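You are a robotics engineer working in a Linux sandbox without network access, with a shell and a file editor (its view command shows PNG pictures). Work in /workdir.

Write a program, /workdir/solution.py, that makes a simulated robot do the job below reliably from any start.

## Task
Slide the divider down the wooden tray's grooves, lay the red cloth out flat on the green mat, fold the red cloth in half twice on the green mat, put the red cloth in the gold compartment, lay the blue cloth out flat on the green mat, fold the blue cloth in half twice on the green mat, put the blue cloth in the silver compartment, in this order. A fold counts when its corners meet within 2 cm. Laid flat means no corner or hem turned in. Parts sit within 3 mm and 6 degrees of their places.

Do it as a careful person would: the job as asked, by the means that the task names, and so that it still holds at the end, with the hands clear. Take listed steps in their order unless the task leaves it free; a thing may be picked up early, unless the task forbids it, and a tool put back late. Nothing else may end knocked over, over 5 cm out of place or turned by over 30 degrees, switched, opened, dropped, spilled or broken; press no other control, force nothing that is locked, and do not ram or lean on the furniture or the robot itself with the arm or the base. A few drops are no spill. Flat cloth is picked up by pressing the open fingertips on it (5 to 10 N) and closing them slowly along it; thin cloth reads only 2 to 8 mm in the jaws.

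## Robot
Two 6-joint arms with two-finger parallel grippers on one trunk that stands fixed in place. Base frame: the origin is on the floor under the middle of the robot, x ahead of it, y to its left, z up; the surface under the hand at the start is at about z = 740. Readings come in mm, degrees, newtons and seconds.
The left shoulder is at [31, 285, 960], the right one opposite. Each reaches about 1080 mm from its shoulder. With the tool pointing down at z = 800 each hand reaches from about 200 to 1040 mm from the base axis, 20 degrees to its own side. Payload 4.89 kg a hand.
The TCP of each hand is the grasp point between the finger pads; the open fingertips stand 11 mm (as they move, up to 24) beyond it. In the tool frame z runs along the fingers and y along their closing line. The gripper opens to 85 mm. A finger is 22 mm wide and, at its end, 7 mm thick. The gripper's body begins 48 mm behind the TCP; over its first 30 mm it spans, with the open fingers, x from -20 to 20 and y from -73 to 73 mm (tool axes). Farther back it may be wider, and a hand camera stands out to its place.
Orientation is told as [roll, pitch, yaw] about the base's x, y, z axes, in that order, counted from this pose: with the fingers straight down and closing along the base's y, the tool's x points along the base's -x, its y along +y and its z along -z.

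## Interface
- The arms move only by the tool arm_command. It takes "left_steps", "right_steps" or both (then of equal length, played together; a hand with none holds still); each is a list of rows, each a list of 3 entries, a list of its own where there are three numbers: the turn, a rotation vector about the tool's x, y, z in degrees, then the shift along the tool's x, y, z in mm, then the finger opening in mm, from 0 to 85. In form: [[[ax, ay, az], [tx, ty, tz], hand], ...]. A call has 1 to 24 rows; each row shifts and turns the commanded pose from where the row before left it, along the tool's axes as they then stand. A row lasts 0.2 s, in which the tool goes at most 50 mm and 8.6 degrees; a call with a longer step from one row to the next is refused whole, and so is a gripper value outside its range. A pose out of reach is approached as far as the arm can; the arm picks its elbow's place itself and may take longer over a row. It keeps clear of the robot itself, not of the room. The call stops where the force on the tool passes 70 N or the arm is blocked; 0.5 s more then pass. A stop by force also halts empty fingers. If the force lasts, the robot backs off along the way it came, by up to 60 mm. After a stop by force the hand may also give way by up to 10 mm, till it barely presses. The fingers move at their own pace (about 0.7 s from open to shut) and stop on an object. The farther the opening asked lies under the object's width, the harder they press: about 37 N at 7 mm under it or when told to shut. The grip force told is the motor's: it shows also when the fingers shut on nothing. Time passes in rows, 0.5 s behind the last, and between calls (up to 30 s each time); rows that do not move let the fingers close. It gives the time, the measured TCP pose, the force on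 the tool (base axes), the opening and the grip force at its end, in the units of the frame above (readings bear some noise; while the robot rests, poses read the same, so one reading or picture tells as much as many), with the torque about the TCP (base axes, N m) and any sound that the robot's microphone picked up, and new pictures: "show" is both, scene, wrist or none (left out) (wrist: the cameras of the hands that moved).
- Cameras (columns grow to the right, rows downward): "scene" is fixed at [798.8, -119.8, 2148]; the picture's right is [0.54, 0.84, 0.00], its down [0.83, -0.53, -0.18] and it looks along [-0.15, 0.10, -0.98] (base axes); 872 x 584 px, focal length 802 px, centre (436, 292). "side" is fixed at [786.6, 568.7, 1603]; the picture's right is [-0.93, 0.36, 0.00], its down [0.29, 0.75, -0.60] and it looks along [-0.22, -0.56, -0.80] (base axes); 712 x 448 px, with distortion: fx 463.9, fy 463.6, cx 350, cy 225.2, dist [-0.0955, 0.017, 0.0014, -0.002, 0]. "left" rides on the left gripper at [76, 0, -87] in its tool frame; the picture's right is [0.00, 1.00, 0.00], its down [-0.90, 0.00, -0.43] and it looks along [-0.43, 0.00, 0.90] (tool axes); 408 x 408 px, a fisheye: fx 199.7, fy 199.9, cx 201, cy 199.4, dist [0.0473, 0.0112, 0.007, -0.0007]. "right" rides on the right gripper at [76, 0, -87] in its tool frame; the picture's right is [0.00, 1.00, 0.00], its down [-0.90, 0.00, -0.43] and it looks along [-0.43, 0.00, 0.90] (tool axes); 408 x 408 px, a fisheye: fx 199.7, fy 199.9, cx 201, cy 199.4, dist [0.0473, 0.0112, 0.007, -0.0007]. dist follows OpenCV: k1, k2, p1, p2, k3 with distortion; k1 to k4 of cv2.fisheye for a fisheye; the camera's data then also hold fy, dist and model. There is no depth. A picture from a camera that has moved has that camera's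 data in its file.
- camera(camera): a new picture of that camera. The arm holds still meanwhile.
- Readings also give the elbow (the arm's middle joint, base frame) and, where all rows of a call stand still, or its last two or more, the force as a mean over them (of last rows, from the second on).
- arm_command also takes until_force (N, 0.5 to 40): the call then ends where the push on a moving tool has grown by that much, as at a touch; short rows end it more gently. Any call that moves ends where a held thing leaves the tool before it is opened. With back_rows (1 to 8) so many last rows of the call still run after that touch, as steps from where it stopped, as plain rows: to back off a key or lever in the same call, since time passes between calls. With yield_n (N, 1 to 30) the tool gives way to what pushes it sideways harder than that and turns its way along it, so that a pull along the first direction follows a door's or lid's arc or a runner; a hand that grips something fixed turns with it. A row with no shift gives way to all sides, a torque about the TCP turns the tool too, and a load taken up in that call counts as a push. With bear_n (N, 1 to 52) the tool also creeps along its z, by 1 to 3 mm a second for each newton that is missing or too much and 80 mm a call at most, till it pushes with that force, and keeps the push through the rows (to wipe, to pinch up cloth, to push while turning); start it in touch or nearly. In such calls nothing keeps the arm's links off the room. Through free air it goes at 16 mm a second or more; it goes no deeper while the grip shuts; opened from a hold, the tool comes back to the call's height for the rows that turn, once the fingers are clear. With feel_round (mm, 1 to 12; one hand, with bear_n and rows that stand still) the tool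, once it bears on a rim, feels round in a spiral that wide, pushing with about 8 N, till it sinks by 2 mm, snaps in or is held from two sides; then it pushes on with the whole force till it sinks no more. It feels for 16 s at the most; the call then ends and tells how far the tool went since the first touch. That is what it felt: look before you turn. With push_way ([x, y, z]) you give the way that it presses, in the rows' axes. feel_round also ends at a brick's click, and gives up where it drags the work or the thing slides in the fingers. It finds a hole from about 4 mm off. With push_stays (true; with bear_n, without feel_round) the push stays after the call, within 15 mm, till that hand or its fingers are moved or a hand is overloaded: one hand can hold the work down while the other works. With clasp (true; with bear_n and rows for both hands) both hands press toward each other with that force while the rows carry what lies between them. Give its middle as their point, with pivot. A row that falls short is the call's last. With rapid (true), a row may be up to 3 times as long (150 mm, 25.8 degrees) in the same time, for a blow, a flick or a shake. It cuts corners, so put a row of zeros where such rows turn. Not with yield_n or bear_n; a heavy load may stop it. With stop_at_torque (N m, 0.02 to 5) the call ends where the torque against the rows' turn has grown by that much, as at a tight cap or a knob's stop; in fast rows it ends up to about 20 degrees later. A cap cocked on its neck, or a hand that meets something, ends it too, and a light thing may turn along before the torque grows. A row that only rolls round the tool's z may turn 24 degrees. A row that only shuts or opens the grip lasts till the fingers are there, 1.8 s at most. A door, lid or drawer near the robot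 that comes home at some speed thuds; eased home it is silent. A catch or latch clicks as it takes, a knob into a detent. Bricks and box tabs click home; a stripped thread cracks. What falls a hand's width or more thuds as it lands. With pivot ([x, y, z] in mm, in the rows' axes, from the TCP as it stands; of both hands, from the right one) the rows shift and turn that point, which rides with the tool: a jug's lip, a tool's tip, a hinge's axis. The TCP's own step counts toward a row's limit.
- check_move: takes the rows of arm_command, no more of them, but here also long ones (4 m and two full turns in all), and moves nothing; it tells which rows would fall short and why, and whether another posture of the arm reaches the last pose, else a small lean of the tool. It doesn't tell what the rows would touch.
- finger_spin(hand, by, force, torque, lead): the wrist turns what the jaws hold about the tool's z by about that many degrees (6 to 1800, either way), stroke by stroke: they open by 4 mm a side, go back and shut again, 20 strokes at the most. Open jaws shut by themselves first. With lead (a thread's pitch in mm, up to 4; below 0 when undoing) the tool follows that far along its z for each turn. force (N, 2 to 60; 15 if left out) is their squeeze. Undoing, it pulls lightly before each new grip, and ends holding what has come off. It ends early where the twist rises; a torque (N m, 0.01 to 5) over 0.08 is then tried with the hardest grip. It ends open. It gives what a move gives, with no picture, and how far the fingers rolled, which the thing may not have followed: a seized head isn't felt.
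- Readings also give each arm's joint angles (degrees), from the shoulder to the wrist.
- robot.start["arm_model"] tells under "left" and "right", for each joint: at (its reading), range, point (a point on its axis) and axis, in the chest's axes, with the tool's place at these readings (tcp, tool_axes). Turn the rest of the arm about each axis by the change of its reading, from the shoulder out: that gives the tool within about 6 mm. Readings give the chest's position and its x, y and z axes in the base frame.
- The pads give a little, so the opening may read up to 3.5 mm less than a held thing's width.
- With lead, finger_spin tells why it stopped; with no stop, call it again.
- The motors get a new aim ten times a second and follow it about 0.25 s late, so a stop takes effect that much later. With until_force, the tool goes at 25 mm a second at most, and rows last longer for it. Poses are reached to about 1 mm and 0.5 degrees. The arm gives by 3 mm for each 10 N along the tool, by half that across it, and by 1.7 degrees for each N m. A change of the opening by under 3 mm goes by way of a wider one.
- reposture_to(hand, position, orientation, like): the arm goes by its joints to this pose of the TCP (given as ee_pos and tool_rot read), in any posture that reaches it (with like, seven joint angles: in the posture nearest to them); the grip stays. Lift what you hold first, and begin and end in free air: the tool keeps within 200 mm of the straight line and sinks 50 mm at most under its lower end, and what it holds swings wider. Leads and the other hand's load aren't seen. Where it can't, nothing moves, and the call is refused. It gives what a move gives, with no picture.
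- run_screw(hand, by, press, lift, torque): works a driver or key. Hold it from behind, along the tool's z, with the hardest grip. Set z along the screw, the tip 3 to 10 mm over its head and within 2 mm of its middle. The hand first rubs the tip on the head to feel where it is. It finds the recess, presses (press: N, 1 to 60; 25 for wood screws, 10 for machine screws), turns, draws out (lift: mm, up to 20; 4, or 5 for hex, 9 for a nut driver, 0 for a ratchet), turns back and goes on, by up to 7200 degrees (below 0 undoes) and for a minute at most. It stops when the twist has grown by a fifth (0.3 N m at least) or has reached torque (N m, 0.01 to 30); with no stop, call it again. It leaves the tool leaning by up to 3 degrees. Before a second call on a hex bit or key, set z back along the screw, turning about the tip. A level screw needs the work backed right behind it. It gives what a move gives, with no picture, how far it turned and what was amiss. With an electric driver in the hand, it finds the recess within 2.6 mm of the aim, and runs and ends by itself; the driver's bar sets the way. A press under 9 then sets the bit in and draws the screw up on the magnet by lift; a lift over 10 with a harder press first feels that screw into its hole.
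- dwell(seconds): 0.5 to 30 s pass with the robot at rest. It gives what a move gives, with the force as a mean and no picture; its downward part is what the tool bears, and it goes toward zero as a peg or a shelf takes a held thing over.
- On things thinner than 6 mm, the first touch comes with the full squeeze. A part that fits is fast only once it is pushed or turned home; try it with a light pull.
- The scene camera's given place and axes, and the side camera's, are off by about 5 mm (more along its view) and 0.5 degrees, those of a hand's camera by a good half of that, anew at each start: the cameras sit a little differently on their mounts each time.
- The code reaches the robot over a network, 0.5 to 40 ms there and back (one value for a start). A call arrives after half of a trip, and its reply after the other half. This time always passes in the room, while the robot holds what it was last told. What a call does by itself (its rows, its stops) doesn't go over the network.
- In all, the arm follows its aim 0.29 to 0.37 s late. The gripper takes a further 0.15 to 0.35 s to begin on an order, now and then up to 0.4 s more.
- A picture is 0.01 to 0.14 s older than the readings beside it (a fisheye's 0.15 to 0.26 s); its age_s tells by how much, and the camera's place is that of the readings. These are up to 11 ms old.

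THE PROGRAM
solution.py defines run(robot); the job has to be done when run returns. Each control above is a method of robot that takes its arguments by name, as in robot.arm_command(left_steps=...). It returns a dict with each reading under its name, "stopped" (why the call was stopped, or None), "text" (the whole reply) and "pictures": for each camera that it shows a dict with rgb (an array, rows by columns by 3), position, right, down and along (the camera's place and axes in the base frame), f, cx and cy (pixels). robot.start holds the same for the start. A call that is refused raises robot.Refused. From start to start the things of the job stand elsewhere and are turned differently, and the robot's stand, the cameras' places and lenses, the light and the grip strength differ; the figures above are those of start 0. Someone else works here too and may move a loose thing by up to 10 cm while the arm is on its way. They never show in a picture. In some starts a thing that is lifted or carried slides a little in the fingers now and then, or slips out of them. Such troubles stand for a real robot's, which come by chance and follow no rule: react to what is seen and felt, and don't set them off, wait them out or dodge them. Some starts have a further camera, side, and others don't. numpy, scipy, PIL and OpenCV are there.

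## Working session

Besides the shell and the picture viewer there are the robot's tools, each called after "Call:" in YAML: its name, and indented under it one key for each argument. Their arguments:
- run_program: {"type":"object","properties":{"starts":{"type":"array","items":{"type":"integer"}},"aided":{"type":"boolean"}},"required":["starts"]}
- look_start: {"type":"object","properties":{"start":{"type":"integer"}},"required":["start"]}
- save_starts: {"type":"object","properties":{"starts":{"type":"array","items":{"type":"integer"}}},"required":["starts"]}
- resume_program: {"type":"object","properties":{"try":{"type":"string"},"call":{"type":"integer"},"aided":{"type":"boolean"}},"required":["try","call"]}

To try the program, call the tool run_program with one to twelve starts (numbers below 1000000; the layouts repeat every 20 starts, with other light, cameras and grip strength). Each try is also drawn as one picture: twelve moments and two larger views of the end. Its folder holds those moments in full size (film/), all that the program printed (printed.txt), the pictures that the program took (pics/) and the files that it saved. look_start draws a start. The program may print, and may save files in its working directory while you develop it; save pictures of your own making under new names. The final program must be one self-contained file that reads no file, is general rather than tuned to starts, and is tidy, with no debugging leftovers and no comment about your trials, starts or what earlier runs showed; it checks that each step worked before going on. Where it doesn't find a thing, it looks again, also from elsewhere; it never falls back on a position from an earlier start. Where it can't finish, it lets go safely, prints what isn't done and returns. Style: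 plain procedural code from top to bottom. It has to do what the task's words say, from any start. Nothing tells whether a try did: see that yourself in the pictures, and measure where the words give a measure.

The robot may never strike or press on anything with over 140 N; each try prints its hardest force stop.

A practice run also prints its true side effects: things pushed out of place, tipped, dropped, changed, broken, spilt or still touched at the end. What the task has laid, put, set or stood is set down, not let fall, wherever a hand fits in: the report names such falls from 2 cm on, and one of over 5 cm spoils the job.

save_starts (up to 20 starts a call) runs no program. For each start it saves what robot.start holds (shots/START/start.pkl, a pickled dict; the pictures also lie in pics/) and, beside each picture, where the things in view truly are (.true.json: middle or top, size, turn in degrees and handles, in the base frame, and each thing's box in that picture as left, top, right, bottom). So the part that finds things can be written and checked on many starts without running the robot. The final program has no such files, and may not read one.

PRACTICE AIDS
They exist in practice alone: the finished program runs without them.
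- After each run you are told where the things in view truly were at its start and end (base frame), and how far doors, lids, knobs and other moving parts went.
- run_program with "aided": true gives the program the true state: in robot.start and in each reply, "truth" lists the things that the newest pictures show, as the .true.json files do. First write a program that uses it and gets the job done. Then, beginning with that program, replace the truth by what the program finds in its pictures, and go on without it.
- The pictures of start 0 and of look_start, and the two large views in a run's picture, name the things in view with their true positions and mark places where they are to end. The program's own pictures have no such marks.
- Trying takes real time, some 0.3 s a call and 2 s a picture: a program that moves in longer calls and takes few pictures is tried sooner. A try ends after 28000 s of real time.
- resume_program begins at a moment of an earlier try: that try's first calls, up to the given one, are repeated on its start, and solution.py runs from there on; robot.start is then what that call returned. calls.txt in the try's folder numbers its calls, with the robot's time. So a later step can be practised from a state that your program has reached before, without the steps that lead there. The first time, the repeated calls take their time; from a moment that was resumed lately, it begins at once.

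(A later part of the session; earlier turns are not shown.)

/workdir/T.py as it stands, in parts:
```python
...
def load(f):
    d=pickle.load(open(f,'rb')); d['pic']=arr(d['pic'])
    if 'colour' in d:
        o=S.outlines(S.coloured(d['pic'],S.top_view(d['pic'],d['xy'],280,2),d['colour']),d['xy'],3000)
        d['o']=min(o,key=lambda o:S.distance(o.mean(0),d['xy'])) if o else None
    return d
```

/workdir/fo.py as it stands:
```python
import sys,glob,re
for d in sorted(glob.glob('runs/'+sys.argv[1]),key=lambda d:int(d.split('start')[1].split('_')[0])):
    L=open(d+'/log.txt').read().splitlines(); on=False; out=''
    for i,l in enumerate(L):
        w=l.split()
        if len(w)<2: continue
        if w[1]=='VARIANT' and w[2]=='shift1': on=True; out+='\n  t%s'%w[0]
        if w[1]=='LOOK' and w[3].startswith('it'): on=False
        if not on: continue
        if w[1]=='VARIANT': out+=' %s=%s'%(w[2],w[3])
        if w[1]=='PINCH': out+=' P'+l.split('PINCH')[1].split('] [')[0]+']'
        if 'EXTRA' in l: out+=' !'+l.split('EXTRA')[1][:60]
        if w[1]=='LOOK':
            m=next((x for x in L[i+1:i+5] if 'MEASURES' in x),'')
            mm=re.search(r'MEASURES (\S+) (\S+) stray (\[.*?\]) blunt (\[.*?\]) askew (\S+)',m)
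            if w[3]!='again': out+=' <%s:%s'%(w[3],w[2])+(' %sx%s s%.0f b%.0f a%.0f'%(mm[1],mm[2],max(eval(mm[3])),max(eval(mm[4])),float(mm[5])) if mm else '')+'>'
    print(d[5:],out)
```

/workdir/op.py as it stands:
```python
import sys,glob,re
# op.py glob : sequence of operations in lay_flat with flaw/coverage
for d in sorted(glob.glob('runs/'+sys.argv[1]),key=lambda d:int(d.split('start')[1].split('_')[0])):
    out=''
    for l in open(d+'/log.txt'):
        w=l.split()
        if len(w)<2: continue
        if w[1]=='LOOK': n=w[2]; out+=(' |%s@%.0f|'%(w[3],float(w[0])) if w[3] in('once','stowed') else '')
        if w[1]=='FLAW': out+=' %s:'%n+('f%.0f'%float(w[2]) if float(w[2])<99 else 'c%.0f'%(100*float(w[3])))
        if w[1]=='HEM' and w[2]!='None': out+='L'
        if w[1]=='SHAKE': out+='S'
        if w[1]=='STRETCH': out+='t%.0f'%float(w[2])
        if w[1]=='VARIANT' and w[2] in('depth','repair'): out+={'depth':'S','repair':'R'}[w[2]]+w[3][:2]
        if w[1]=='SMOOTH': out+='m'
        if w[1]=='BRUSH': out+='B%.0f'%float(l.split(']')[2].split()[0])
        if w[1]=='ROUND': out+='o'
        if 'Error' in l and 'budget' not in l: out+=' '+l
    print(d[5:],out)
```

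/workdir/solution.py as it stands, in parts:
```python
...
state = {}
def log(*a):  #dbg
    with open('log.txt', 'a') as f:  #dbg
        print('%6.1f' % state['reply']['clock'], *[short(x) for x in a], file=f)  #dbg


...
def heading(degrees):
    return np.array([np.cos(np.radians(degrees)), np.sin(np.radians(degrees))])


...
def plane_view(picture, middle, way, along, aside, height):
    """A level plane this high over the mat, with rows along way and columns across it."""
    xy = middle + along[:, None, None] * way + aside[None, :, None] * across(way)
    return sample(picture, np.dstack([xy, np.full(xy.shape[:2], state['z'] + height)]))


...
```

Call:
run_program:
  starts: [0,1,2,3,4,5,6,7,8,9,10,11]
  aided: true

```text
start 0: the program ran to its end; ended at 347 s after 173 calls; force stops 0; side effects: none; picture: runs/025_start0/film.png
truly, at the start (base frame, mm): dark divider middle [853.0, 51.0, 767.0], turned -119.0 degrees; red cloth middle [553.0, -291.0, 758.0]; green mat top [614.0, 15.0, 741.0], turned -90.0 degrees; gold compartment top [527.0, 330.0, 745.0], turned -90.0 degrees; blue cloth middle [728.0, -291.0, 757.0]; silver compartment top [701.0, 330.0, 745.0], turned -90.0 degrees; wooden cloth tray middle [614.0, 330.0, 760.0], turned -90.0 degrees; scrap tray middle [649.0, -510.0, 751.0], turned -90.0 degrees; knurled filter nut middle [639.0, -660.0, 847.0], turned -90.0 degrees; filter cover middle [639.0, -660.0, 802.0], turned -90.0 degrees; clogged cartridge middle [534.0, -560.0, 763.0], turned -90.0 degrees; purple case middle [589.0, 495.0, 753.0], turned -97.0 degrees; white case middle [679.0, 490.0, 753.0], turned -85.0 degrees; filter leaflet middle [948.0, -660.0, 873.0], turned -90.0 degrees; slotted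 block middle [853.0, 51.0, 747.0], turned -119.0 degrees
truly, at the end (base frame, mm): dark divider middle [849.0, 53.0, 767.0], turned -120.0 degrees; red cloth middle [538.0, 332.0, 748.0]; green mat top [614.0, 15.0, 741.0], turned -90.0 degrees; gold compartment top [527.0, 330.0, 745.0], turned -90.0 degrees; blue cloth middle [568.0, -9.0, 752.0]; silver compartment top [701.0, 330.0, 745.0], turned -90.0 degrees; purple case middle [589.0, 495.0, 753.0], turned -97.0 degrees; clogged cartridge middle [534.0, -560.0, 763.0], turned -90.0 degrees; wooden cloth tray middle [614.0, 330.0, 760.0], turned -90.0 degrees; scrap tray middle [649.0, -510.0, 751.0], turned -90.0 degrees; white case middle [679.0, 490.0, 753.0], turned -85.0 degrees; mailer right front ear middle [506.0, 580.0, 741.0], turned to 0.0 degrees (shut 90.0, open 0.0); knurled filter nut middle [639.0, -660.0, 847.0], turned -90.0 degrees; mailer right side middle [582.0, 580.0, 741.0], turned to 0.0 degrees (shut 90.0, open 0.0); filter cover middle [639.0, -660.0, 802.0], turned -90.0 degrees; mailer right back ear middle [657.0, 580.0, 741.0], turned to 0.0 degrees (shut 90.0, open 0.0)
truly, parts that move: mailer right front ear turns from 90 (shut) to 0 (open) degrees: 0 at the start, 0 to 0 on the way, 0 at the end; mailer right side turns from 90 (shut) to 0 (open) degrees: 0 at the start, 0 to 0 on the way, 0 at the end; mailer right back ear turns from 90 (shut) to 0 (open) degrees: 0 at the start, 0 to 0 on the way, 0 at the end; mailer right lid wing turns from 90 (shut) to 0 (open) degrees: 0 at the start, 0 to 0 on the way, 0 at the end; mailer front wall turns from 90 (shut) to 0 (open) degrees: -0 at the start, -0 to -0 on the way, -0 at the end; mailer wall top turns from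 90 (shut) to 0 (open) degrees: -0 at the start, -0 to -0 on the way, -0 at the end; mailer inner wall turns from 90 (shut) to 0 (open) degrees: -0 at the start, -0 to -0 on the way, -0 at the end; mailer back wall turns from 90 (shut) to 0 (open) degrees: -0 at the start, -0 to -0 on the way, -0 at the end
Not done: folding the blue cloth and putting it in the silver compartment

start 1: the program ran to its end; ended at 348 s after 152 calls; force stops 0; side effects: none; picture: runs/025_start1/film.png
truly, at the start (base frame, mm): dark divider middle [840.0, 78.0, 767.0], turned -72.0 degrees; red cloth middle [553.0, -291.0, 758.0]; green mat top [614.0, 15.0, 741.0], turned -90.0 degrees; gold compartment top [527.0, 330.0, 745.0], turned -90.0 degrees; blue cloth middle [729.0, -291.0, 757.0]; silver compartment top [701.0, 330.0, 745.0], turned -90.0 degrees; scrap tray middle [649.0, -510.0, 751.0], turned -90.0 degrees; wooden cloth tray middle [614.0, 330.0, 760.0], turned -90.0 degrees; clogged cartridge middle [534.0, -560.0, 763.0], turned -90.0 degrees; knurled filter nut middle [639.0, -660.0, 847.0], turned -90.0 degrees; filter cover middle [639.0, -660.0, 802.0], turned -90.0 degrees; purple case middle [589.0, 495.0, 753.0], turned -97.0 degrees; slotted block middle [840.0, 78.0, 747.0], turned -72.0 degrees
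truly, at the end (base frame, mm): dark divider middle [840.0, 78.0, 767.0], turned -72.0 degrees; red cloth middle [645.0, 18.0, 744.0]; green mat top [614.0, 15.0, 741.0], turned -90.0 degrees; gold compartment top [527.0, 330.0, 745.0], turned -90.0 degrees; blue cloth middle [729.0, -291.0, 757.0]; silver compartment top [701.0, 330.0, 745.0], turned -90.0 degrees; purple case middle [589.0, 495.0, 753.0], turned -97.0 degrees; clogged cartridge middle [534.0, -560.0, 763.0], turned -90.0 degrees; wooden cloth tray middle [614.0, 330.0, 760.0], turned -90.0 degrees; scrap tray middle [649.0, -510.0, 751.0], turned -90.0 degrees; white case middle [679.0, 490.0, 753.0], turned -85.0 degrees; mailer right front ear middle [506.0, 580.0, 741.0], turned to 0.0 degrees (shut 90.0, open 0.0); knurled filter nut middle [639.0, -660.0, 847.0], turned -90.0 degrees; mailer right side middle [582.0, 580.0, 741.0], turned to 0.0 degrees (shut 90.0, open 0.0); filter cover middle [639.0, -660.0, 802.0], turned -90.0 degrees; mailer right back ear middle [657.0, 580.0, 741.0], turned to 0.0 degrees (shut 90.0, open 0.0)
truly, parts that move: mailer right front ear turns from 90 (shut) to 0 (open) degrees: 0 at the start, 0 to 0 on the way, 0 at the end; mailer right side turns from 90 (shut) to 0 (open) degrees: 0 at the start, 0 to 0 on the way, 0 at the end; mailer right back ear turns from 90 (shut) to 0 (open) degrees: 0 at the start, 0 to 0 on the way, 0 at the end; mailer right lid wing turns from 90 (shut) to 0 (open) degrees: 0 at the start, 0 to 0 on the way, 0 at the end; mailer front wall turns from 90 (shut) to 0 (open) degrees: -0 at the start, -0 to -0 on the way, -0 at the end; mailer wall top turns from 90 (shut) to 0 (open) degrees: -0 at the start, -0 to -0 on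 the way, -0 at the end; mailer inner wall turns from 90 (shut) to 0 (open) degrees: -0 at the start, -0 to -0 on the way, -0 at the end
Not done: folding the red cloth and putting it in the gold compartment
Not done: folding the blue cloth and putting it in the silver compartment

start 2: the program ran to its end; ended at 352 s after 163 calls; force stops 0; side effects: none; picture: runs/025_start2/film.png
truly, at the start (base frame, mm): dark divider middle [830.0, 71.0, 767.0], turned -85.0 degrees; red cloth middle [553.0, -291.0, 758.0]; green mat top [614.0, 15.0, 741.0], turned -90.0 degrees; gold compartment top [527.0, 330.0, 745.0], turned -90.0 degrees; blue cloth middle [728.0, -291.0, 757.0]; silver compartment top [701.0, 330.0, 745.0], turned -90.0 degrees; wooden cloth tray middle [614.0, 330.0, 760.0], turned -90.0 degrees; scrap tray middle [649.0, -510.0, 751.0], turned -90.0 degrees; clogged cartridge middle [534.0, -560.0, 763.0], turned -90.0 degrees; knurled filter nut middle [639.0, -660.0, 847.0], turned -90.0 degrees; filter cover middle [639.0, -660.0, 802.0], turned -90.0 degrees; purple case middle [589.0, 495.0, 753.0], turned -97.0 degrees
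truly, at the end (base frame, mm): dark divider middle [831.0, 71.0, 767.0], turned -85.0 degrees; red cloth middle [541.0, 311.0, 754.0]; green mat top [614.0, 15.0, 741.0], turned -90.0 degrees; gold compartment top [527.0, 330.0, 745.0], turned -90.0 degrees; blue cloth middle [601.0, 14.0, 745.0]; silver compartment top [701.0, 330.0, 745.0], turned -90.0 degrees; purple case middle [589.0, 495.0, 753.0], turned -97.0 degrees; clogged cartridge middle [534.0, -560.0, 763.0], turned -90.0 degrees; wooden cloth tray middle [614.0, 330.0, 760.0], turned -90.0 degrees; scrap tray middle [649.0, -510.0, 751.0], turned -90.0 degrees; white case middle [679.0, 490.0, 753.0], turned -85.0 degrees; mailer right front ear middle [506.0, 580.0, 741.0], turned to 0.0 degrees (shut 90.0, open 0.0); knurled filter nut middle [639.0, -660.0, 847.0], turned -90.0 degrees; mailer right side middle [582.0, 580.0, 741.0], turned to 0.0 degrees (shut 90.0, open 0.0); filter cover middle [639.0, -660.0, 802.0], turned -90.0 degrees; mailer right back ear middle [657.0, 580.0, 741.0], turned to 0.0 degrees (shut 90.0, open 0.0)
truly, parts that move: mailer right front ear turns from 90 (shut) to 0 (open) degrees: 0 at the start, 0 to 0 on the way, 0 at the end; mailer right side turns from 90 (shut) to 0 (open) degrees: 0 at the start, 0 to 0 on the way, 0 at the end; mailer right back ear turns from 90 (shut) to 0 (open) degrees: 0 at the start, 0 to 0 on the way, 0 at the end; mailer right lid wing turns from 90 (shut) to 0 (open) degrees: 0 at the start, 0 to 0 on the way, 0 at the end; mailer front wall turns from 90 (shut) to 0 (open) degrees: -0 at the start, -0 to -0 on the way, -0 at the end; mailer wall top turns from 90 (shut) to 0 (open) degrees: -0 at the start, -0 to -0 on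 the way, -0 at the end; mailer inner wall turns from 90 (shut) to 0 (open) degrees: -0 at the start, -0 to -0 on the way, -0 at the end; mailer back wall turns from 90 (shut) to 0 (open) degrees: -0 at the start, -0 to -0 on the way, -0 at the end
Not done: folding the blue cloth and putting it in the silver compartment

start 3: the program ran to its end; ended at 370 s after 194 calls; force stops 0; side effects: none; picture: runs/025_start3/film.png
truly, at the start (base frame, mm): dark divider middle [841.0, 115.0, 767.0], turned -69.0 degrees; red cloth middle [553.0, -291.0, 758.0]; green mat top [614.0, 15.0, 741.0], turned -90.0 degrees; gold compartment top [527.0, 330.0, 745.0], turned -90.0 degrees; blue cloth middle [729.0, -291.0, 757.0]; silver compartment top [701.0, 330.0, 745.0], turned -90.0 degrees; wooden cloth tray middle [614.0, 330.0, 760.0], turned -90.0 degrees; scrap tray middle [649.0, -510.0, 751.0], turned -90.0 degrees; slotted block middle [841.0, 115.0, 747.0], turned -69.0 degrees; white case middle [679.0, 490.0, 753.0], turned -85.0 degrees; clogged cartridge middle [534.0, -560.0, 763.0], turned -90.0 degrees; purple case middle [589.0, 495.0, 753.0], turned -97.0 degrees; knurled filter nut middle [639.0, -660.0, 847.0], turned -90.0 degrees; filter cover middle [639.0, -660.0, 802.0], turned -90.0 degrees; mailer right back ear middle [657.0, 580.0, 741.0], turned to 0.0 degrees (shut 90.0, open 0.0); mailer right lid wing middle [730.0, 590.0, 741.0], turned to 0.0 degrees (shut 90.0, open 0.0)
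truly, at the end (base frame, mm): dark divider middle [841.0, 115.0, 767.0], turned -69.0 degrees; red cloth middle [540.0, 335.0, 749.0]; green mat top [614.0, 15.0, 741.0], turned -90.0 degrees; gold compartment top [527.0, 330.0, 745.0], turned -90.0 degrees; blue cloth middle [649.0, -13.0, 751.0]; silver compartment top [701.0, 330.0, 745.0], turned -90.0 degrees; purple case middle [589.0, 495.0, 753.0], turned -97.0 degrees; clogged cartridge middle [534.0, -560.0, 763.0], turned -90.0 degrees; wooden cloth tray middle [614.0, 330.0, 760.0], turned -90.0 degrees; scrap tray middle [649.0, -510.0, 751.0], turned -90.0 degrees; white case middle [679.0, 490.0, 753.0], turned -85.0 degrees; mailer right front ear middle [506.0, 580.0, 741.0], turned to 0.0 degrees (shut 90.0, open 0.0); knurled filter nut middle [639.0, -660.0, 847.0], turned -90.0 degrees; mailer right side middle [582.0, 580.0, 741.0], turned to 0.0 degrees (shut 90.0, open 0.0); filter cover middle [639.0, -660.0, 802.0], turned -90.0 degrees; mailer right back ear middle [657.0, 580.0, 741.0], turned to 0.0 degrees (shut 90.0, open 0.0)
truly, parts that move: mailer right back ear turns from 90 (shut) to 0 (open) degrees: 0 at the start, 0 to 0 on the way, 0 at the end; mailer right lid wing turns from 90 (shut) to 0 (open) degrees: 0 at the start, 0 to 0 on the way, 0 at the end; mailer right front ear turns from 90 (shut) to 0 (open) degrees: 0 at the start, 0 to 0 on the way, 0 at the end; mailer right side turns from 90 (shut) to 0 (open) degrees: 0 at the start, 0 to 0 on the way, 0 at the end; mailer front wall turns from 90 (shut) to 0 (open) degrees: -0 at the start, -0 to -0 on the way, -0 at the end; mailer wall top turns from 90 (shut) to 0 (open) degrees: -0 at the start, -0 to -0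 on the way, -0 at the end; mailer inner wall turns from 90 (shut) to 0 (open) degrees: -0 at the start, -0 to -0 on the way, -0 at the end; mailer back wall turns from 90 (shut) to 0 (open) degrees: -0 at the start, -0 to -0 on the way, -0 at the end
Not done: folding the blue cloth and putting it in the silver compartment

start 4: the program ran to its end; ended at 349 s after 181 calls; force stops 0; side effects: none; picture: runs/025_start4/film.png
truly, at the start (base frame, mm): dark divider middle [835.0, 177.0, 767.0], turned -103.0 degrees; red cloth middle [553.0, -291.0, 758.0]; green mat top [614.0, 15.0, 741.0], turned -90.0 degrees; gold compartment top [527.0, 330.0, 745.0], turned -90.0 degrees; blue cloth middle [728.0, -291.0, 757.0]; silver compartment top [701.0, 330.0, 745.0], turned -90.0 degrees; wooden cloth tray middle [614.0, 330.0, 760.0], turned -90.0 degrees; scrap tray middle [649.0, -510.0, 751.0], turned -90.0 degrees; slotted block middle [835.0, 177.0, 747.0], turned -103.0 degrees; clogged cartridge middle [534.0, -560.0, 763.0], turned -90.0 degrees; knurled filter nut middle [639.0, -660.0, 847.0], turned -90.0 degrees; filter cover middle [639.0, -660.0, 802.0], turned -90.0 degrees; white case middle [679.0, 490.0, 753.0], turned -85.0 degrees; purple case middle [589.0, 495.0, 753.0], turned -97.0 degrees; mailer right back ear middle [657.0, 580.0, 741.0], turned to 0.0 degrees (shut 90.0, open 0.0); mailer right lid wing middle [730.0, 590.0, 741.0], turned to 0.0 degrees (shut 90.0, open 0.0)
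truly, at the end (base frame, mm): dark divider middle [835.0, 177.0, 767.0], turned -103.0 degrees; red cloth middle [540.0, 329.0, 752.0]; green mat top [614.0, 15.0, 741.0], turned -90.0 degrees; gold compartment top [527.0, 330.0, 745.0], turned -90.0 degrees; blue cloth middle [616.0, -20.0, 748.0]; silver compartment top [701.0, 330.0, 745.0], turned -90.0 degrees; purple case middle [589.0, 495.0, 753.0], turned -97.0 degrees; clogged cartridge middle [534.0, -560.0, 763.0], turned -90.0 degrees; wooden cloth tray middle [614.0, 330.0, 760.0], turned -90.0 degrees; scrap tray middle [649.0, -510.0, 751.0], turned -90.0 degrees; white case middle [679.0, 490.0, 753.0], turned -85.0 degrees; mailer right front ear middle [506.0, 580.0, 741.0], turned to 0.0 degrees (shut 90.0, open 0.0); knurled filter nut middle [639.0, -660.0, 847.0], turned -90.0 degrees; mailer right side middle [582.0, 580.0, 741.0], turned to 0.0 degrees (shut 90.0, open 0.0); filter cover middle [639.0, -660.0, 802.0], turned -90.0 degrees; mailer right back ear middle [657.0, 580.0, 741.0], turned to 0.0 degrees (shut 90.0, open 0.0)
truly, parts that move: mailer right back ear turns from 90 (shut) to 0 (open) degrees: 0 at the start, 0 to 0 on the way, 0 at the end; mailer right lid wing turns from 90 (shut) to 0 (open) degrees: 0 at the start, 0 to 0 on the way, 0 at the end; mailer right front ear turns from 90 (shut) to 0 (open) degrees: 0 at the start, 0 to 0 on the way, 0 at the end; mailer right side turns from 90 (shut) to 0 (open) degrees: 0 at the start, 0 to 0 on the way, 0 at the end; mailer front wall turns from 90 (shut) to 0 (open) degrees: -0 at the start, -0 to -0 on the way, -0 at the end; mailer wall top turns from 90 (shut) to 0 (open) degrees: -0 at the start, -0 to -0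 on the way, -0 at the end; mailer inner wall turns from 90 (shut) to 0 (open) degrees: -0 at the start, -0 to -0 on the way, -0 at the end; mailer back wall turns from 90 (shut) to 0 (open) degrees: -0 at the start, -0 to -0 on the way, -0 at the end
Not done: folding the blue cloth and putting it in the silver compartment

start 5: the program ran to its end; ended at 343 s after 167 calls; force stops 0; side effects: none; picture: runs/025_start5/film.png
truly, at the start (base frame, mm): dark divider middle [850.0, 134.0, 767.0], turned -117.0 degrees; red cloth middle [553.0, -291.0, 758.0]; green mat top [614.0, 15.0, 741.0], turned -90.0 degrees; gold compartment top [527.0, 330.0, 745.0], turned -90.0 degrees; blue cloth middle [728.0, -291.0, 757.0]; silver compartment top [701.0, 330.0, 745.0], turned -90.0 degrees; wooden cloth tray middle [614.0, 330.0, 760.0], turned -90.0 degrees; scrap tray middle [649.0, -510.0, 751.0], turned -90.0 degrees; clogged cartridge middle [534.0, -560.0, 763.0], turned -90.0 degrees; knurled filter nut middle [639.0, -660.0, 847.0], turned -90.0 degrees; filter cover middle [639.0, -660.0, 802.0], turned -90.0 degrees; purple case middle [589.0, 495.0, 753.0], turned -97.0 degrees; white case middle [679.0, 490.0, 753.0], turned -85.0 degrees; slotted block middle [850.0, 134.0, 747.0], turned -117.0 degrees
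truly, at the end (base frame, mm): dark divider middle [850.0, 134.0, 767.0], turned -117.0 degrees; red cloth middle [590.0, 20.0, 743.0]; green mat top [614.0, 15.0, 741.0], turned -90.0 degrees; gold compartment top [527.0, 330.0, 745.0], turned -90.0 degrees; blue cloth middle [728.0, -291.0, 757.0]; silver compartment top [701.0, 330.0, 745.0], turned -90.0 degrees; purple case middle [589.0, 495.0, 753.0], turned -97.0 degrees; clogged cartridge middle [534.0, -560.0, 763.0], turned -90.0 degrees; wooden cloth tray middle [614.0, 330.0, 760.0], turned -90.0 degrees; scrap tray middle [649.0, -510.0, 751.0], turned -90.0 degrees; white case middle [679.0, 490.0, 753.0], turned -85.0 degrees; mailer right front ear middle [506.0, 580.0, 741.0], turned to 0.0 degrees (shut 90.0, open 0.0); knurled filter nut middle [639.0, -660.0, 847.0], turned -90.0 degrees; mailer right side middle [582.0, 580.0, 741.0], turned to 0.0 degrees (shut 90.0, open 0.0); filter cover middle [639.0, -660.0, 802.0], turned -90.0 degrees; mailer right back ear middle [657.0, 580.0, 741.0], turned to 0.0 degrees (shut 90.0, open 0.0)
truly, parts that move: mailer right front ear turns from 90 (shut) to 0 (open) degrees: 0 at the start, 0 to 0 on the way, 0 at the end; mailer right side turns from 90 (shut) to 0 (open) degrees: 0 at the start, 0 to 0 on the way, 0 at the end; mailer right back ear turns from 90 (shut) to 0 (open) degrees: 0 at the start, 0 to 0 on the way, 0 at the end; mailer right lid wing turns from 90 (shut) to 0 (open) degrees: 0 at the start, 0 to 0 on the way, 0 at the end; mailer front wall turns from 90 (shut) to 0 (open) degrees: -0 at the start, -0 to -0 on the way, -0 at the end; mailer wall top turns from 90 (shut) to 0 (open) degrees: -0 at the start, -0 to -0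 on the way, -0 at the end; mailer inner wall turns from 90 (shut) to 0 (open) degrees: -0 at the start, -0 to -0 on the way, -0 at the end
Not done: folding the red cloth and putting it in the gold compartment
Not done: folding the blue cloth and putting it in the silver compartment

start 6: the program ran to its end; ended at 365 s after 170 calls; force stops 0; side effects: none; picture: runs/025_start6/film.png
truly, at the start (base frame, mm): dark divider middle [836.0, -5.0, 767.0], turned -74.0 degrees; red cloth middle [553.0, -291.0, 758.0]; green mat top [614.0, 15.0, 741.0], turned -90.0 degrees; gold compartment top [527.0, 330.0, 745.0], turned -90.0 degrees; blue cloth middle [729.0, -291.0, 757.0]; silver compartment top [701.0, 330.0, 745.0], turned -90.0 degrees; wooden cloth tray middle [614.0, 330.0, 760.0], turned -90.0 degrees; clogged cartridge middle [534.0, -560.0, 763.0], turned -90.0 degrees; scrap tray middle [649.0, -510.0, 751.0], turned -90.0 degrees; purple case middle [589.0, 495.0, 753.0], turned -97.0 degrees; knurled filter nut middle [639.0, -660.0, 847.0], turned -90.0 degrees; slotted block middle [836.0, -5.0, 747.0], turned -74.0 degrees; white case middle [679.0, 490.0, 753.0], turned -85.0 degrees; filter cover middle [639.0, -660.0, 802.0], turned -90.0 degrees
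truly, at the end (base frame, mm): dark divider middle [836.0, -5.0, 767.0], turned -74.0 degrees; red cloth middle [524.0, 314.0, 752.0]; green mat top [614.0, 15.0, 741.0], turned -90.0 degrees; gold compartment top [527.0, 330.0, 745.0], turned -90.0 degrees; blue cloth middle [551.0, 32.0, 745.0]; silver compartment top [701.0, 330.0, 745.0], turned -90.0 degrees; purple case middle [589.0, 495.0, 753.0], turned -97.0 degrees; clogged cartridge middle [534.0, -560.0, 763.0], turned -90.0 degrees; wooden cloth tray middle [614.0, 330.0, 760.0], turned -90.0 degrees; scrap tray middle [649.0, -510.0, 751.0], turned -90.0 degrees; white case middle [679.0, 490.0, 753.0], turned -85.0 degrees; mailer right front ear middle [506.0, 580.0, 741.0], turned to 0.0 degrees (shut 90.0, open 0.0); knurled filter nut middle [639.0, -660.0, 847.0], turned -90.0 degrees; mailer right side middle [582.0, 580.0, 741.0], turned to 0.0 degrees (shut 90.0, open 0.0); filter cover middle [639.0, -660.0, 802.0], turned -90.0 degrees; mailer right back ear middle [657.0, 580.0, 741.0], turned to 0.0 degrees (shut 90.0, open 0.0)
truly, parts that move: mailer right front ear turns from 90 (shut) to 0 (open) degrees: 0 at the start, 0 to 0 on the way, 0 at the end; mailer right side turns from 90 (shut) to 0 (open) degrees: 0 at the start, 0 to 0 on the way, 0 at the end; mailer right back ear turns from 90 (shut) to 0 (open) degrees: 0 at the start, 0 to 0 on the way, 0 at the end; mailer right lid wing turns from 90 (shut) to 0 (open) degrees: 0 at the start, 0 to 0 on the way, 0 at the end; mailer front wall turns from 90 (shut) to 0 (open) degrees: -0 at the start, -0 to -0 on the way, -0 at the end; mailer wall top turns from 90 (shut) to 0 (open) degrees: -0 at the start, -0 to -0 on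 the way, -0 at the end; mailer inner wall turns from 90 (shut) to 0 (open) degrees: -0 at the start, -0 to -0 on the way, -0 at the end; mailer back wall turns from 90 (shut) to 0 (open) degrees: -0 at the start, -0 to -0 on the way, -0 at the end
Not done: folding the blue cloth and putting it in the silver compartment

start 7: the program ran to its end; ended at 455 s after 235 calls; force stops 0; side effects: none; picture: runs/025_start7/film.png
truly, at the start (base frame, mm): dark divider middle [860.0, 138.0, 767.0], turned -70.0 degrees; red cloth middle [553.0, -291.0, 758.0]; green mat top [614.0, 15.0, 741.0], turned -90.0 degrees; gold compartment top [527.0, 330.0, 745.0], turned -90.0 degrees; blue cloth middle [728.0, -291.0, 757.0]; silver compartment top [701.0, 330.0, 745.0], turned -90.0 degrees; mailer right front ear middle [506.0, 580.0, 741.0], turned to 0.0 degrees (shut 90.0, open 0.0); mailer inner wall middle [464.0, 695.0, 741.0], turned to -0.0 degrees (shut 90.0, open 0.0); mailer wall top middle [485.0, 695.0, 741.0], turned to -0.0 degrees (shut 90.0, open 0.0); mailer front wall middle [507.0, 695.0, 741.0], turned to -0.0 degrees (shut 90.0, open 0.0); mailer right side middle [582.0, 580.0, 741.0], turned to 0.0 degrees (shut 90.0, open 0.0); purple case middle [589.0, 495.0, 753.0], turned -97.0 degrees; mailer middle [582.0, 695.0, 741.0], turned -90.0 degrees; scrap tray middle [649.0, -510.0, 751.0], turned -90.0 degrees; mailer left front ear middle [506.0, 810.0, 741.0], turned to 0.0 degrees (shut 90.0, open 0.0); mailer right back ear middle [657.0, 580.0, 741.0], turned to 0.0 degrees (shut 90.0, open 0.0)
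truly, at the end (base frame, mm): dark divider middle [860.0, 138.0, 767.0], turned -70.0 degrees; red cloth middle [539.0, 335.0, 750.0]; green mat top [614.0, 15.0, 741.0], turned -90.0 degrees; gold compartment top [527.0, 330.0, 745.0], turned -90.0 degrees; blue cloth middle [728.0, -291.0, 757.0]; silver compartment top [701.0, 330.0, 745.0], turned -90.0 degrees; purple case middle [589.0, 495.0, 753.0], turned -97.0 degrees; clogged cartridge middle [534.0, -560.0, 763.0], turned -90.0 degrees; wooden cloth tray middle [614.0, 330.0, 760.0], turned -90.0 degrees; scrap tray middle [649.0, -510.0, 751.0], turned -90.0 degrees; white case middle [679.0, 490.0, 753.0], turned -85.0 degrees; mailer right front ear middle [506.0, 580.0, 741.0], turned to 0.0 degrees (shut 90.0, open 0.0); knurled filter nut middle [639.0, -660.0, 847.0], turned -90.0 degrees; mailer right side middle [582.0, 580.0, 741.0], turned to 0.0 degrees (shut 90.0, open 0.0); filter cover middle [639.0, -660.0, 802.0], turned -90.0 degrees; mailer right back ear middle [657.0, 580.0, 741.0], turned to 0.0 degrees (shut 90.0, open 0.0)
truly, parts that move: mailer right front ear turns from 90 (shut) to 0 (open) degrees: 0 at the start, 0 to 0 on the way, 0 at the end; mailer inner wall turns from 90 (shut) to 0 (open) degrees: -0 at the start, -0 to -0 on the way, -0 at the end; mailer wall top turns from 90 (shut) to 0 (open) degrees: -0 at the start, -0 to -0 on the way, -0 at the end; mailer front wall turns from 90 (shut) to 0 (open) degrees: -0 at the start, -0 to -0 on the way, -0 at the end; mailer right side turns from 90 (shut) to 0 (open) degrees: 0 at the start, 0 to 0 on the way, 0 at the end; mailer left front ear turns from 90 (shut) to 0 (open) degrees: 0 at the start, 0 to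 0 on the way, 0 at the end; mailer right back ear turns from 90 (shut) to 0 (open) degrees: 0 at the start, 0 to 0 on the way, 0 at the end; mailer right lid wing turns from 90 (shut) to 0 (open) degrees: 0 at the start, 0 to 0 on the way, 0 at the end
Not done: folding the blue cloth and putting it in the silver compartment

start 8: the program ran to its end; ended at 361 s after 184 calls; force stops 0; side effects: none; picture: runs/025_start8/film.png
truly, at the start (base frame, mm): dark divider middle [862.0, 191.0, 767.0], turned -64.0 degrees; red cloth middle [553.0, -291.0, 758.0]; green mat top [614.0, 15.0, 741.0], turned -90.0 degrees; gold compartment top [527.0, 330.0, 745.0], turned -90.0 degrees; blue cloth middle [728.0, -291.0, 757.0]; silver compartment top [701.0, 330.0, 745.0], turned -90.0 degrees; wooden cloth tray middle [614.0, 330.0, 760.0], turned -90.0 degrees; purple case middle [589.0, 495.0, 753.0], turned -97.0 degrees; scrap tray middle [649.0, -510.0, 751.0], turned -90.0 degrees; white case middle [679.0, 490.0, 753.0], turned -85.0 degrees; clogged cartridge middle [534.0, -560.0, 763.0], turned -90.0 degrees
truly, at the end (base frame, mm): dark divider middle [862.0, 191.0, 767.0], turned -64.0 degrees; red cloth middle [534.0, 329.0, 751.0]; green mat top [614.0, 15.0, 741.0], turned -90.0 degrees; gold compartment top [527.0, 330.0, 745.0], turned -90.0 degrees; blue cloth middle [728.0, -291.0, 757.0]; silver compartment top [701.0, 330.0, 745.0], turned -90.0 degrees; purple case middle [589.0, 495.0, 753.0], turned -97.0 degrees; clogged cartridge middle [534.0, -560.0, 763.0], turned -90.0 degrees; wooden cloth tray middle [614.0, 330.0, 760.0], turned -90.0 degrees; scrap tray middle [649.0, -510.0, 751.0], turned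 -90.0 degrees; white case middle [679.0, 490.0, 753.0], turned -85.0 degrees; mailer right front ear middle [506.0, 580.0, 741.0], turned to 0.0 degrees (shut 90.0, open 0.0); knurled filter nut middle [639.0, -660.0, 847.0], turned -90.0 degrees; mailer right side middle [582.0, 580.0, 741.0], turned to 0.0 degrees (shut 90.0, open 0.0); filter cover middle [639.0, -660.0, 802.0], turned -90.0 degrees; mailer right back ear middle [657.0, 580.0, 741.0], turned to 0.0 degrees (shut 90.0, open 0.0)
truly, parts that move: mailer right front ear turns from 90 (shut) to 0 (open) degrees: 0 at the start, 0 to 0 on the way, 0 at the end; mailer right side turns from 90 (shut) to 0 (open) degrees: 0 at the start, 0 to 0 on the way, 0 at the end; mailer right back ear turns from 90 (shut) to 0 (open) degrees: 0 at the start, 0 to 0 on the way, 0 at the end; mailer right lid wing turns from 90 (shut) to 0 (open) degrees: 0 at the start, 0 to 0 on the way, 0 at the end; mailer front wall turns from 90 (shut) to 0 (open) degrees: -0 at the start, -0 to -0 on the way, -0 at the end; mailer wall top turns from 90 (shut) to 0 (open) degrees: -0 at the start, -0 to -0 on the way, -0 at the end; mailer inner wall turns from 90 (shut) to 0 (open) degrees: -0 at the start, -0 to -0 on the way, -0 at the end; mailer back wall turns from 90 (shut) to 0 (open) degrees: -0 at the start, -0 to -0 on the way, -0 at the end
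Not done: folding the blue cloth and putting it in the silver compartment

start 9: the program ran to its end; ended at 346 s after 160 calls; force stops 0; side effects: none; picture: runs/025_start9/film.png
truly, at the start (base frame, mm): dark divider middle [843.0, 95.0, 767.0], turned -98.0 degrees; red cloth middle [553.0, -291.0, 758.0]; green mat top [614.0, 15.0, 741.0], turned -90.0 degrees; gold compartment top [527.0, 330.0, 745.0], turned -90.0 degrees; blue cloth middle [728.0, -291.0, 757.0]; silver compartment top [701.0, 330.0, 745.0], turned -90.0 degrees; scrap tray middle [649.0, -510.0, 751.0], turned -90.0 degrees; knurled filter nut middle [639.0, -660.0, 847.0], turned -90.0 degrees; clogged cartridge middle [534.0, -560.0, 763.0], turned -90.0 degrees; filter cover middle [639.0, -660.0, 802.0], turned -90.0 degrees; wooden cloth tray middle [614.0, 330.0, 760.0], turned -90.0 degrees; slotted block middle [843.0, 95.0, 747.0], turned -98.0 degrees; filter leaflet middle [948.0, -660.0, 873.0], turned -90.0 degrees
truly, at the end (base frame, mm): dark divider middle [839.0, 96.0, 767.0], turned -99.0 degrees; red cloth middle [538.0, 331.0, 749.0]; green mat top [614.0, 15.0, 741.0], turned -90.0 degrees; gold compartment top [527.0, 330.0, 745.0], turned -90.0 degrees; blue cloth middle [728.0, -291.0, 757.0]; silver compartment top [701.0, 330.0, 745.0], turned -90.0 degrees; purple case middle [589.0, 495.0, 753.0], turned -97.0 degrees; clogged cartridge middle [534.0, -560.0, 763.0], turned -90.0 degrees; wooden cloth tray middle [614.0, 330.0, 760.0], turned -90.0 degrees; scrap tray middle [649.0, -510.0, 751.0], turned -90.0 degrees; white case middle [679.0, 490.0, 753.0], turned -85.0 degrees; mailer right front ear middle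 [506.0, 580.0, 741.0], turned to 0.0 degrees (shut 90.0, open 0.0); knurled filter nut middle [639.0, -660.0, 847.0], turned -90.0 degrees; mailer right side middle [582.0, 580.0, 741.0], turned to 0.0 degrees (shut 90.0, open 0.0); filter cover middle [639.0, -660.0, 802.0], turned -90.0 degrees; mailer right back ear middle [657.0, 580.0, 741.0], turned to 0.0 degrees (shut 90.0, open 0.0)
truly, parts that move: mailer right front ear turns from 90 (shut) to 0 (open) degrees: 0 at the start, 0 to 0 on the way, 0 at the end; mailer right side turns from 90 (shut) to 0 (open) degrees: 0 at the start, 0 to 0 on the way, 0 at the end; mailer right back ear turns from 90 (shut) to 0 (open) degrees: 0 at the start, 0 to 0 on the way, 0 at the end; mailer right lid wing turns from 90 (shut) to 0 (open) degrees: 0 at the start, 0 to 0 on the way, 0 at the end; mailer front wall turns from 90 (shut) to 0 (open) degrees: -0 at the start, -0 to -0 on the way, -0 at the end; mailer wall top turns from 90 (shut) to 0 (open) degrees: -0 at the start, -0 to -0 on the way, -0 at the end; mailer inner wall turns from 90 (shut) to 0 (open) degrees: -0 at the start, -0 to -0 on the way, -0 at the end; mailer back wall turns from 90 (shut) to 0 (open) degrees: -0 at the start, -0 to -0 on the way, -0 at the end
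Not done: folding the blue cloth and putting it in the silver compartment

start 10: the program ran to its end; ended at 378 s after 190 calls; force stops 0; side effects: none; picture: runs/025_start10/film.png
truly, at the start (base frame, mm): dark divider middle [855.0, 76.0, 767.0], turned -104.0 degrees; red cloth middle [553.0, -291.0, 758.0]; green mat top [614.0, 15.0, 741.0], turned -90.0 degrees; gold compartment top [527.0, 330.0, 745.0], turned -90.0 degrees; blue cloth middle [729.0, -291.0, 757.0]; silver compartment top [701.0, 330.0, 745.0], turned -90.0 degrees; clogged cartridge middle [534.0, -560.0, 763.0], turned -90.0 degrees; scrap tray middle [649.0, -510.0, 751.0], turned -90.0 degrees; wooden cloth tray middle [614.0, 330.0, 760.0], turned -90.0 degrees; knurled filter nut middle [639.0, -660.0, 847.0], turned -90.0 degrees; filter cover middle [639.0, -660.0, 802.0], turned -90.0 degrees; purple case middle [589.0, 495.0, 753.0], turned -97.0 degrees; white case middle [679.0, 490.0, 753.0], turned -85.0 degrees
truly, at the end (base frame, mm): dark divider middle [855.0, 76.0, 767.0], turned -104.0 degrees; red cloth middle [531.0, 334.0, 751.0]; green mat top [614.0, 15.0, 741.0], turned -90.0 degrees; gold compartment top [527.0, 330.0, 745.0], turned -90.0 degrees; blue cloth middle [527.0, -57.0, 760.0]; silver compartment top [701.0, 330.0, 745.0], turned -90.0 degrees; purple case middle [589.0, 495.0, 753.0], turned -97.0 degrees; clogged cartridge middle [534.0, -560.0, 763.0], turned -90.0 degrees; wooden cloth tray middle [614.0, 330.0, 760.0], turned -90.0 degrees; scrap tray middle [649.0, -510.0, 751.0], turned -90.0 degrees; white case middle [679.0, 490.0, 753.0], turned -85.0 degrees; mailer right front ear middle [506.0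, 580.0, 741.0], turned to 0.0 degrees (shut 90.0, open 0.0); knurled filter nut middle [639.0, -660.0, 847.0], turned -90.0 degrees; mailer right side middle [582.0, 580.0, 741.0], turned to 0.0 degrees (shut 90.0, open 0.0); filter cover middle [639.0, -660.0, 802.0], turned -90.0 degrees; mailer right back ear middle [657.0, 580.0, 741.0], turned to 0.0 degrees (shut 90.0, open 0.0)
truly, parts that move: mailer right front ear turns from 90 (shut) to 0 (open) degrees: 0 at the start, 0 to 0 on the way, 0 at the end; mailer right side turns from 90 (shut) to 0 (open) degrees: 0 at the start, 0 to 0 on the way, 0 at the end; mailer right back ear turns from 90 (shut) to 0 (open) degrees: 0 at the start, 0 to 0 on the way, 0 at the end; mailer right lid wing turns from 90 (shut) to 0 (open) degrees: 0 at the start, 0 to 0 on the way, 0 at the end; mailer front wall turns from 90 (shut) to 0 (open) degrees: -0 at the start, -0 to -0 on the way, -0 at the end; mailer wall top turns from 90 (shut) to 0 (open) degrees: -0 at the start, -0 to -0 on the way, -0 at the end; mailer inner wall turns from 90 (shut) to 0 (open) degrees: -0 at the start, -0 to -0 on the way, -0 at the end; mailer back wall turns from 90 (shut) to 0 (open) degrees: -0 at the start, -0 to -0 on the way, -0 at the end
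Not done: folding the blue cloth and putting it in the silver compartment

start 11: the program ran to its end; ended at 362 s after 174 calls; force stops 0; side effects: none; picture: runs/025_start11/film.png
truly, at the start (base frame, mm): dark divider middle [827.0, 27.0, 767.0], turned -85.0 degrees; red cloth middle [553.0, -291.0, 758.0]; green mat top [614.0, 15.0, 741.0], turned -90.0 degrees; gold compartment top [527.0, 330.0, 745.0], turned -90.0 degrees; blue cloth middle [728.0, -291.0, 757.0]; silver compartment top [701.0, 330.0, 745.0], turned -90.0 degrees; scrap tray middle [649.0, -510.0, 751.0], turned -90.0 degrees; wooden cloth tray middle [614.0, 330.0, 760.0], turned -90.0 degrees; clogged cartridge middle [534.0, -560.0, 763.0], turned -90.0 degrees; knurled filter nut middle [639.0, -660.0, 847.0], turned -90.0 degrees
truly, at the end (base frame, mm): dark divider middle [827.0, 27.0, 767.0], turned -85.0 degrees; red cloth middle [535.0, 331.0, 751.0]; green mat top [614.0, 15.0, 741.0], turned -90.0 degrees; gold compartment top [527.0, 330.0, 745.0], turned -90.0 degrees; blue cloth middle [563.0, 24.0, 745.0]; silver compartment top [701.0, 330.0, 745.0], turned -90.0 degrees; purple case middle [589.0, 495.0, 753.0], turned -97.0 degrees; clogged cartridge middle [534.0, -560.0, 763.0], turned -90.0 degrees; wooden cloth tray middle [614.0, 330.0, 760.0], turned -90.0 degrees; scrap tray middle [649.0, -510.0, 751.0], turned -90.0 degrees; white case middle [679.0, 490.0, 753.0], turned -85.0 degrees; mailer right front ear middle [506.0, 580.0, 741.0], turned to 0.0 degrees (shut 90.0, open 0.0); knurled filter nut middle [639.0, -660.0, 847.0], turned -90.0 degrees; mailer right side middle [582.0, 580.0, 741.0], turned to 0.0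 degrees (shut 90.0, open 0.0); filter cover middle [639.0, -660.0, 802.0], turned -90.0 degrees; mailer right back ear middle [657.0, 580.0, 741.0], turned to 0.0 degrees (shut 90.0, open 0.0)
truly, parts that move: mailer right front ear turns from 90 (shut) to 0 (open) degrees: 0 at the start, 0 to 0 on the way, 0 at the end; mailer right side turns from 90 (shut) to 0 (open) degrees: 0 at the start, 0 to 0 on the way, 0 at the end; mailer right back ear turns from 90 (shut) to 0 (open) degrees: 0 at the start, 0 to 0 on the way, 0 at the end; mailer right lid wing turns from 90 (shut) to 0 (open) degrees: 0 at the start, 0 to 0 on the way, 0 at the end; mailer front wall turns from 90 (shut) to 0 (open) degrees: -0 at the start, -0 to -0 on the way, -0 at the end; mailer wall top turns from 90 (shut) to 0 (open) degrees: -0 at the start, -0 to -0 on the way, -0 at the end; mailer inner wall turns from 90 (shut) to 0 (open) degrees: -0 at the start, -0 to -0 on the way, -0 at the end; mailer back wall turns from 90 (shut) to 0 (open) degrees: -0 at the start, -0 to -0 on the way, -0 at the end
Not done: folding the blue cloth and putting it in the silver compartment
```

```bash
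cd /workdir; sed -i "s/        if w\[1\]=='ROUND': out+='o'/        if w[1]=='UNTUCK': out+='U%.0f'%float(w[-1])\n        if w[1]=='ROUND': out+='o'/" op.py; sed -i "s/if w\[1\]=='VARIANT': out+=' %s=%s'%(w\[2\],w\[3\])/if w[1]=='VARIANT' and w[2] not in('shift1','opening3'): out+=' %s=%s'%(w[2],''.join(w[3:]))\n        if w[1]=='REGRIP': out+=' R'+''.join(w[2:])/" fo.py; python3 op.py '025_*'; python3 fo.py '025_*'; cat f2.py
```

```text
025_start0  2:c20S 3:c61L 4:c76m 5:c81t54 6:c81L 7:f30m 8:f5 |once@187| |stowed@262| 14:c25S 15:c36L
025_start1  2:c20S 3:c40L 4:c51L 5:c85m 6:f8 |once@212| 8:c50L 9:c56L 10:c83m
025_start2  2:c20S 3:c44L 4:c64L 5:f32m 6:f4 |once@202| |stowed@273| 12:c24S 13:c48L
025_start3  2:c20S 3:c70t65 4:c88t26 5:f28U17 6:f31B19 7:f28U17 8:f28U17 9:f30B16 10:f28t9 11:f25L 12:f31m 13:f4 |once@258| |stowed@330| 19:c24S
025_start4  2:c20S 3:c32L 4:c66L 5:f15m 6:f10U6 7:f10B6 8:f12 |once@186| |stowed@269| 14:c24S 15:c40L 16:c40S
025_start5  2:c19S 3:c59L 4:c73m 5:c76t44 6:c81t43 7:c82t48 8:c85t48 9:c83L 10:c88m 11:f7U6 12:f17B9 13:f11 |once@284| 15:f18m
025_start6  2:c20S 3:c38L 4:c66L 5:f25m 6:f5 |once@168| |stowed@283| 12:c24S 13:c47L
025_start7  2:c20S 3:c58L 4:c78m 5:c86t57 6:c87t37 7:f37t37 8:f31t31 9:f28U6 10:c88Lo 11:f29U6 12:f30t7 13:f30t6 14:c87L 15:c82m 16:c86t35 17:c86Lo 18:c85L 19:f15m 20:f7 |once@357| |stowed@450|
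025_start8  2:c20S 3:c56L 4:c71m 5:c75t80 6:f11t11 7:f11U7 8:f7o 9:f35B9 10:f25U9 11:f22 |once@227| |stowed@327| 17:c24S
025_start9  2:c19S 3:c60Lo 4:c60L 5:c78m 6:c81t78 7:c84t29 8:c83Lo 9:c80L 10:c85m 11:f7 |once@264| |stowed@341|
025_start10  2:c20S 3:c54L 4:c51L 5:c86m 6:f13U6 7:f12B7 8:f12U7 9:f11B6 10:f12 |once@243| |stowed@322| 16:c24S
025_start11  2:c19S 3:c46S 4:c38L 5:c60L 6:c84m 7:f8 |once@203| |stowed@278| 13:c24S 14:c42L
025_start0 
  t162.8 P [1.9, 1.8] <once:9 124.4x256.2 s8 b9 a3> kind=['over',72,42] P [2.5, 2.3] <after:10 128.1x131.4 s6 b8 a2> P [2.3, 2.1] <stowed:12 124.6x127.6 s4 b6 a3>
025_start1 
  t178.4 P [2.1, 2.0] <once:7 126.9x259.7 s11 b11 a4> P [1.8, 2.4]
025_start2 
  t171.8 P [2.1, 1.7] <once:7 125.2x255.2 s3 b3 a1> kind=['over',56,42] P [2.4, 2.9] <after:8 134.1x137.9 s12 b15 a3> P [2.3, 7.4] <stowed:10 136.5x137.6 s19 b23 a55>
025_start3 
  t234.6 P [1.8, 1.7] <once:14 125.6x254.0 s2 b5 a2> kind=['over',72,42] P [2.4, 1.8] <after:15 130.7x134.5 s13 b14 a6> P [4.1, 7.8] <stowed:17 127.8x128.5 s5 b7 a6>
025_start4 
  t161.6 P [2.1, 2.1] <once:9 123.0x258.6 s3 b6 a1> kind=['slide',48,50] P [2.3, 2.7] ! left hand out of reach, approached as far as the arm can: r R[2.3,2.3] ! stopped in row 3 (right hand): the held thing left the tool <after:10 130.3x137.0 s16 b14 a22> P [2.4, 2.6] <stowed:12 136.8x143.1 s29 b30 a36>
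025_start5 
  t251.0 P [1.8, 2.1] <once:14 127.5x257.2 s6 b6 a7> P [1.6, 1.5]
025_start6 
  t135.5 P [1.6, 1.7] <once:7 125.0x254.5 s2 b4 a4> kind=['slide',48,50] P [3.3, 1.8] R[7.9,1.8] <after:8 139.0x139.9 s16 b19 a24> P [2.1, 2.4] <stowed:10 131.4x133.5 s18 b27 a42>
025_start7 
  t332.6 P [2.1, 1.8] <once:21 125.0x257.4 s4 b7 a4> kind=['hop',52,42] P [2.2, 2.3] R[2.8,2.3] <after:22 130.6x131.8 s5 b9 a1> P [3.2, 2.0] <stowed:24 127.3x136.9 s14 b15 a12>
025_start8 
  t195.7 P [1.9, 2.3] <once:12 126.7x255.4 s7 b8 a8> kind=['hop',52,42] P [2.2, 2.1] R[2.9,2.1] <after:13 132.3x136.2 s11 b12 a1> P [2.9, 2.3] <stowed:15 128.0x135.0 s12 b12 a9>
025_start9 
  t238.6 P [1.5, 2.0] <once:12 121.7x253.2 s2 b3 a2> kind=['over',72,42] P [2.5, 2.2] <after:13 122.8x130.8 s5 b7 a10> P [2.4, 2.4] <stowed:15 125.4x125.5 s4 b6 a6>
025_start10 
  t216.7 P [1.7, 1.3] <once:11 122.2x258.7 s8 b8 a1> kind=['slide',58,50] P [2.5, 2.5] R[2.8,2.5] <after:12 127.3x129.4 s2 b4 a2> P [8.5, 2.4] <stowed:14 127.1x130.8 s13 b13 a3>
025_start11 
  t174.7 P [1.8, 2.1] <once:8 124.1x255.4 s3 b5 a4> kind=['hop',52,42] P [2.4, 6.8] R[2.2,5.8] <after:9 125.1x134.7 s6 b7 a0> P [2.1, 2.4] <stowed:11 127.5x131.3 s12 b14 a9>
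import sys,glob,pickle,cv2,numpy as np,re,os
exec(open('solution.py').read().split('def get_ready')[0])
# f2.py size perrow glob : plain, bared, pinched, lifted, after for each second fold
size,per=int(sys.argv[1]),int(sys.argv[2]); rows=[]; state['z']=741
def raw(f,half=60,cy=195):
    im=pickle.load(open(f,'rb'))['pic']['rgb'][cy-half:cy+half,201-half:201+half,::-1]
    return cv2.resize((255*(im/255.)**0.65).astype(np.uint8),(size,size),interpolation=cv2.INTER_CUBIC)
def rect(f):
    d=pickle.load(open(f,'rb')); s=np.linspace(-55,55,size)
    im=plane_view(d['pic'],d['xy']-heading(45)*20,-heading(45),s,s,2)
    return (255*(np.clip(im,0,255)/255.)**0.65)[:,:,::-1].astype(np.uint8).copy()
for d in sorted(glob.glob('runs/'+sys.argv[3]),key=lambda d:int(d.split('start')[1])):
    B=sorted(glob.glob(d+'/q*_bared.pkl')); P=sorted(glob.glob(d+'/s*_pinched.pkl')); L=sorted(glob.glob(d+'/s*_lifted.pkl'))
    A=[f for f in sorted(glob.glob(d+'/v*.pkl')) if pickle.load(open(f,'rb'))['tag']=='again']
    for b,p,l,a in zip(B,P,L,A):
        v=pickle.load(open(a,'rb')); s=np.linspace(-95,95,size)
        im=np.clip(plane_view(v['pic'],v['xy'],heading(0),s,s,6),0,255); im=(255*(im/255.)**0.65)[:,:,::-1].astype(np.uint8).copy()
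        r=np.hstack([rect(b),raw(p),raw(l),im]); cv2.putText(r,d[6:8]+'.'+d.split('start')[1],(2,14),0,0.5,(0,255,255),1); rows.append(r)
while len(rows)%per: rows.append(rows[0]*0)
cv2.imwrite('pics/a.png',np.vstack([np.hstack(rows[i:i+per]) for i in range(0,len(rows),per)]))
```

```bash
cd /workdir; cat > f2.py <<'EOF'
import sys,glob,pickle,cv2,numpy as np,re,os
exec(open('solution.py').read().split('def get_ready')[0])
# f2.py size glob : pinched, slid, lifted, hung, after, stowed for each second fold
size=int(sys.argv[1]); rows=[]; state['z']=741
def raw(f,half=80,cy=185):
    im=pickle.load(open(f,'rb'))['pic']['rgb'][cy-half:cy+half,201-half:201+half,::-1]
    return cv2.resize((255*(im/255.)**0.65).astype(np.uint8),(size,size),interpolation=cv2.INTER_CUBIC)
def top(a,h):
    v=pickle.load(open(a,'rb')); s=np.linspace(-90,90,size)
    im=np.clip(plane_view(v['pic'],v['xy'],heading(0),s,s,h),0,255); return (255*(im/255.)**0.65)[:,:,::-1].astype(np.uint8).copy()
blank=np.zeros((size,size,3),np.uint8)
for g in sys.argv[2:]:
 for d in sorted(glob.glob('runs/'+g),key=lambda d:int(d.split('start')[1])):
    S=sorted(glob.glob(d+'/s*.pkl')); P=[i for i,f in enumerate(S) if 'pinched' in f]
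    V=sorted(glob.glob(d+'/v*.pkl')); T=[pickle.load(open(f,'rb'))['tag'] for f in V]; A=[i for i,t in enumerate(T) if t=='again' and T[i-1]=='after']
    K=re.findall(r'VARIANT kind (.*)',open(d+'/log.txt').read())
    for j,(p,a) in enumerate(zip(P,A)):
        grp=S[p:p+4]; ims=[next((raw(f) for f in grp if t in f),blank) for t in('pinched','slid','lifted','hung')]
        r=np.hstack(ims+[top(V[a],6),top(V[a+1],12) if a+1<len(V) and T[a+1]=='stowed' else blank]); cv2.putText(r,d[6:8]+'.'+d.split('start')[1]+' '+(K[j] if j<len(K) else ''),(2,14),0,0.5,(0,255,255),1); rows.append(r)
cv2.imwrite('pics/a.png',np.vstack(rows))
EOF
python3 f2.py 280 025_start0 025_start3 025_start9 025_start2 025_start10; cp pics/a.png pics/b.png;  python3 f2.py 280 025_start7 025_start8 025_start11 025_start4 025_start6
```

```text
(no output)
```

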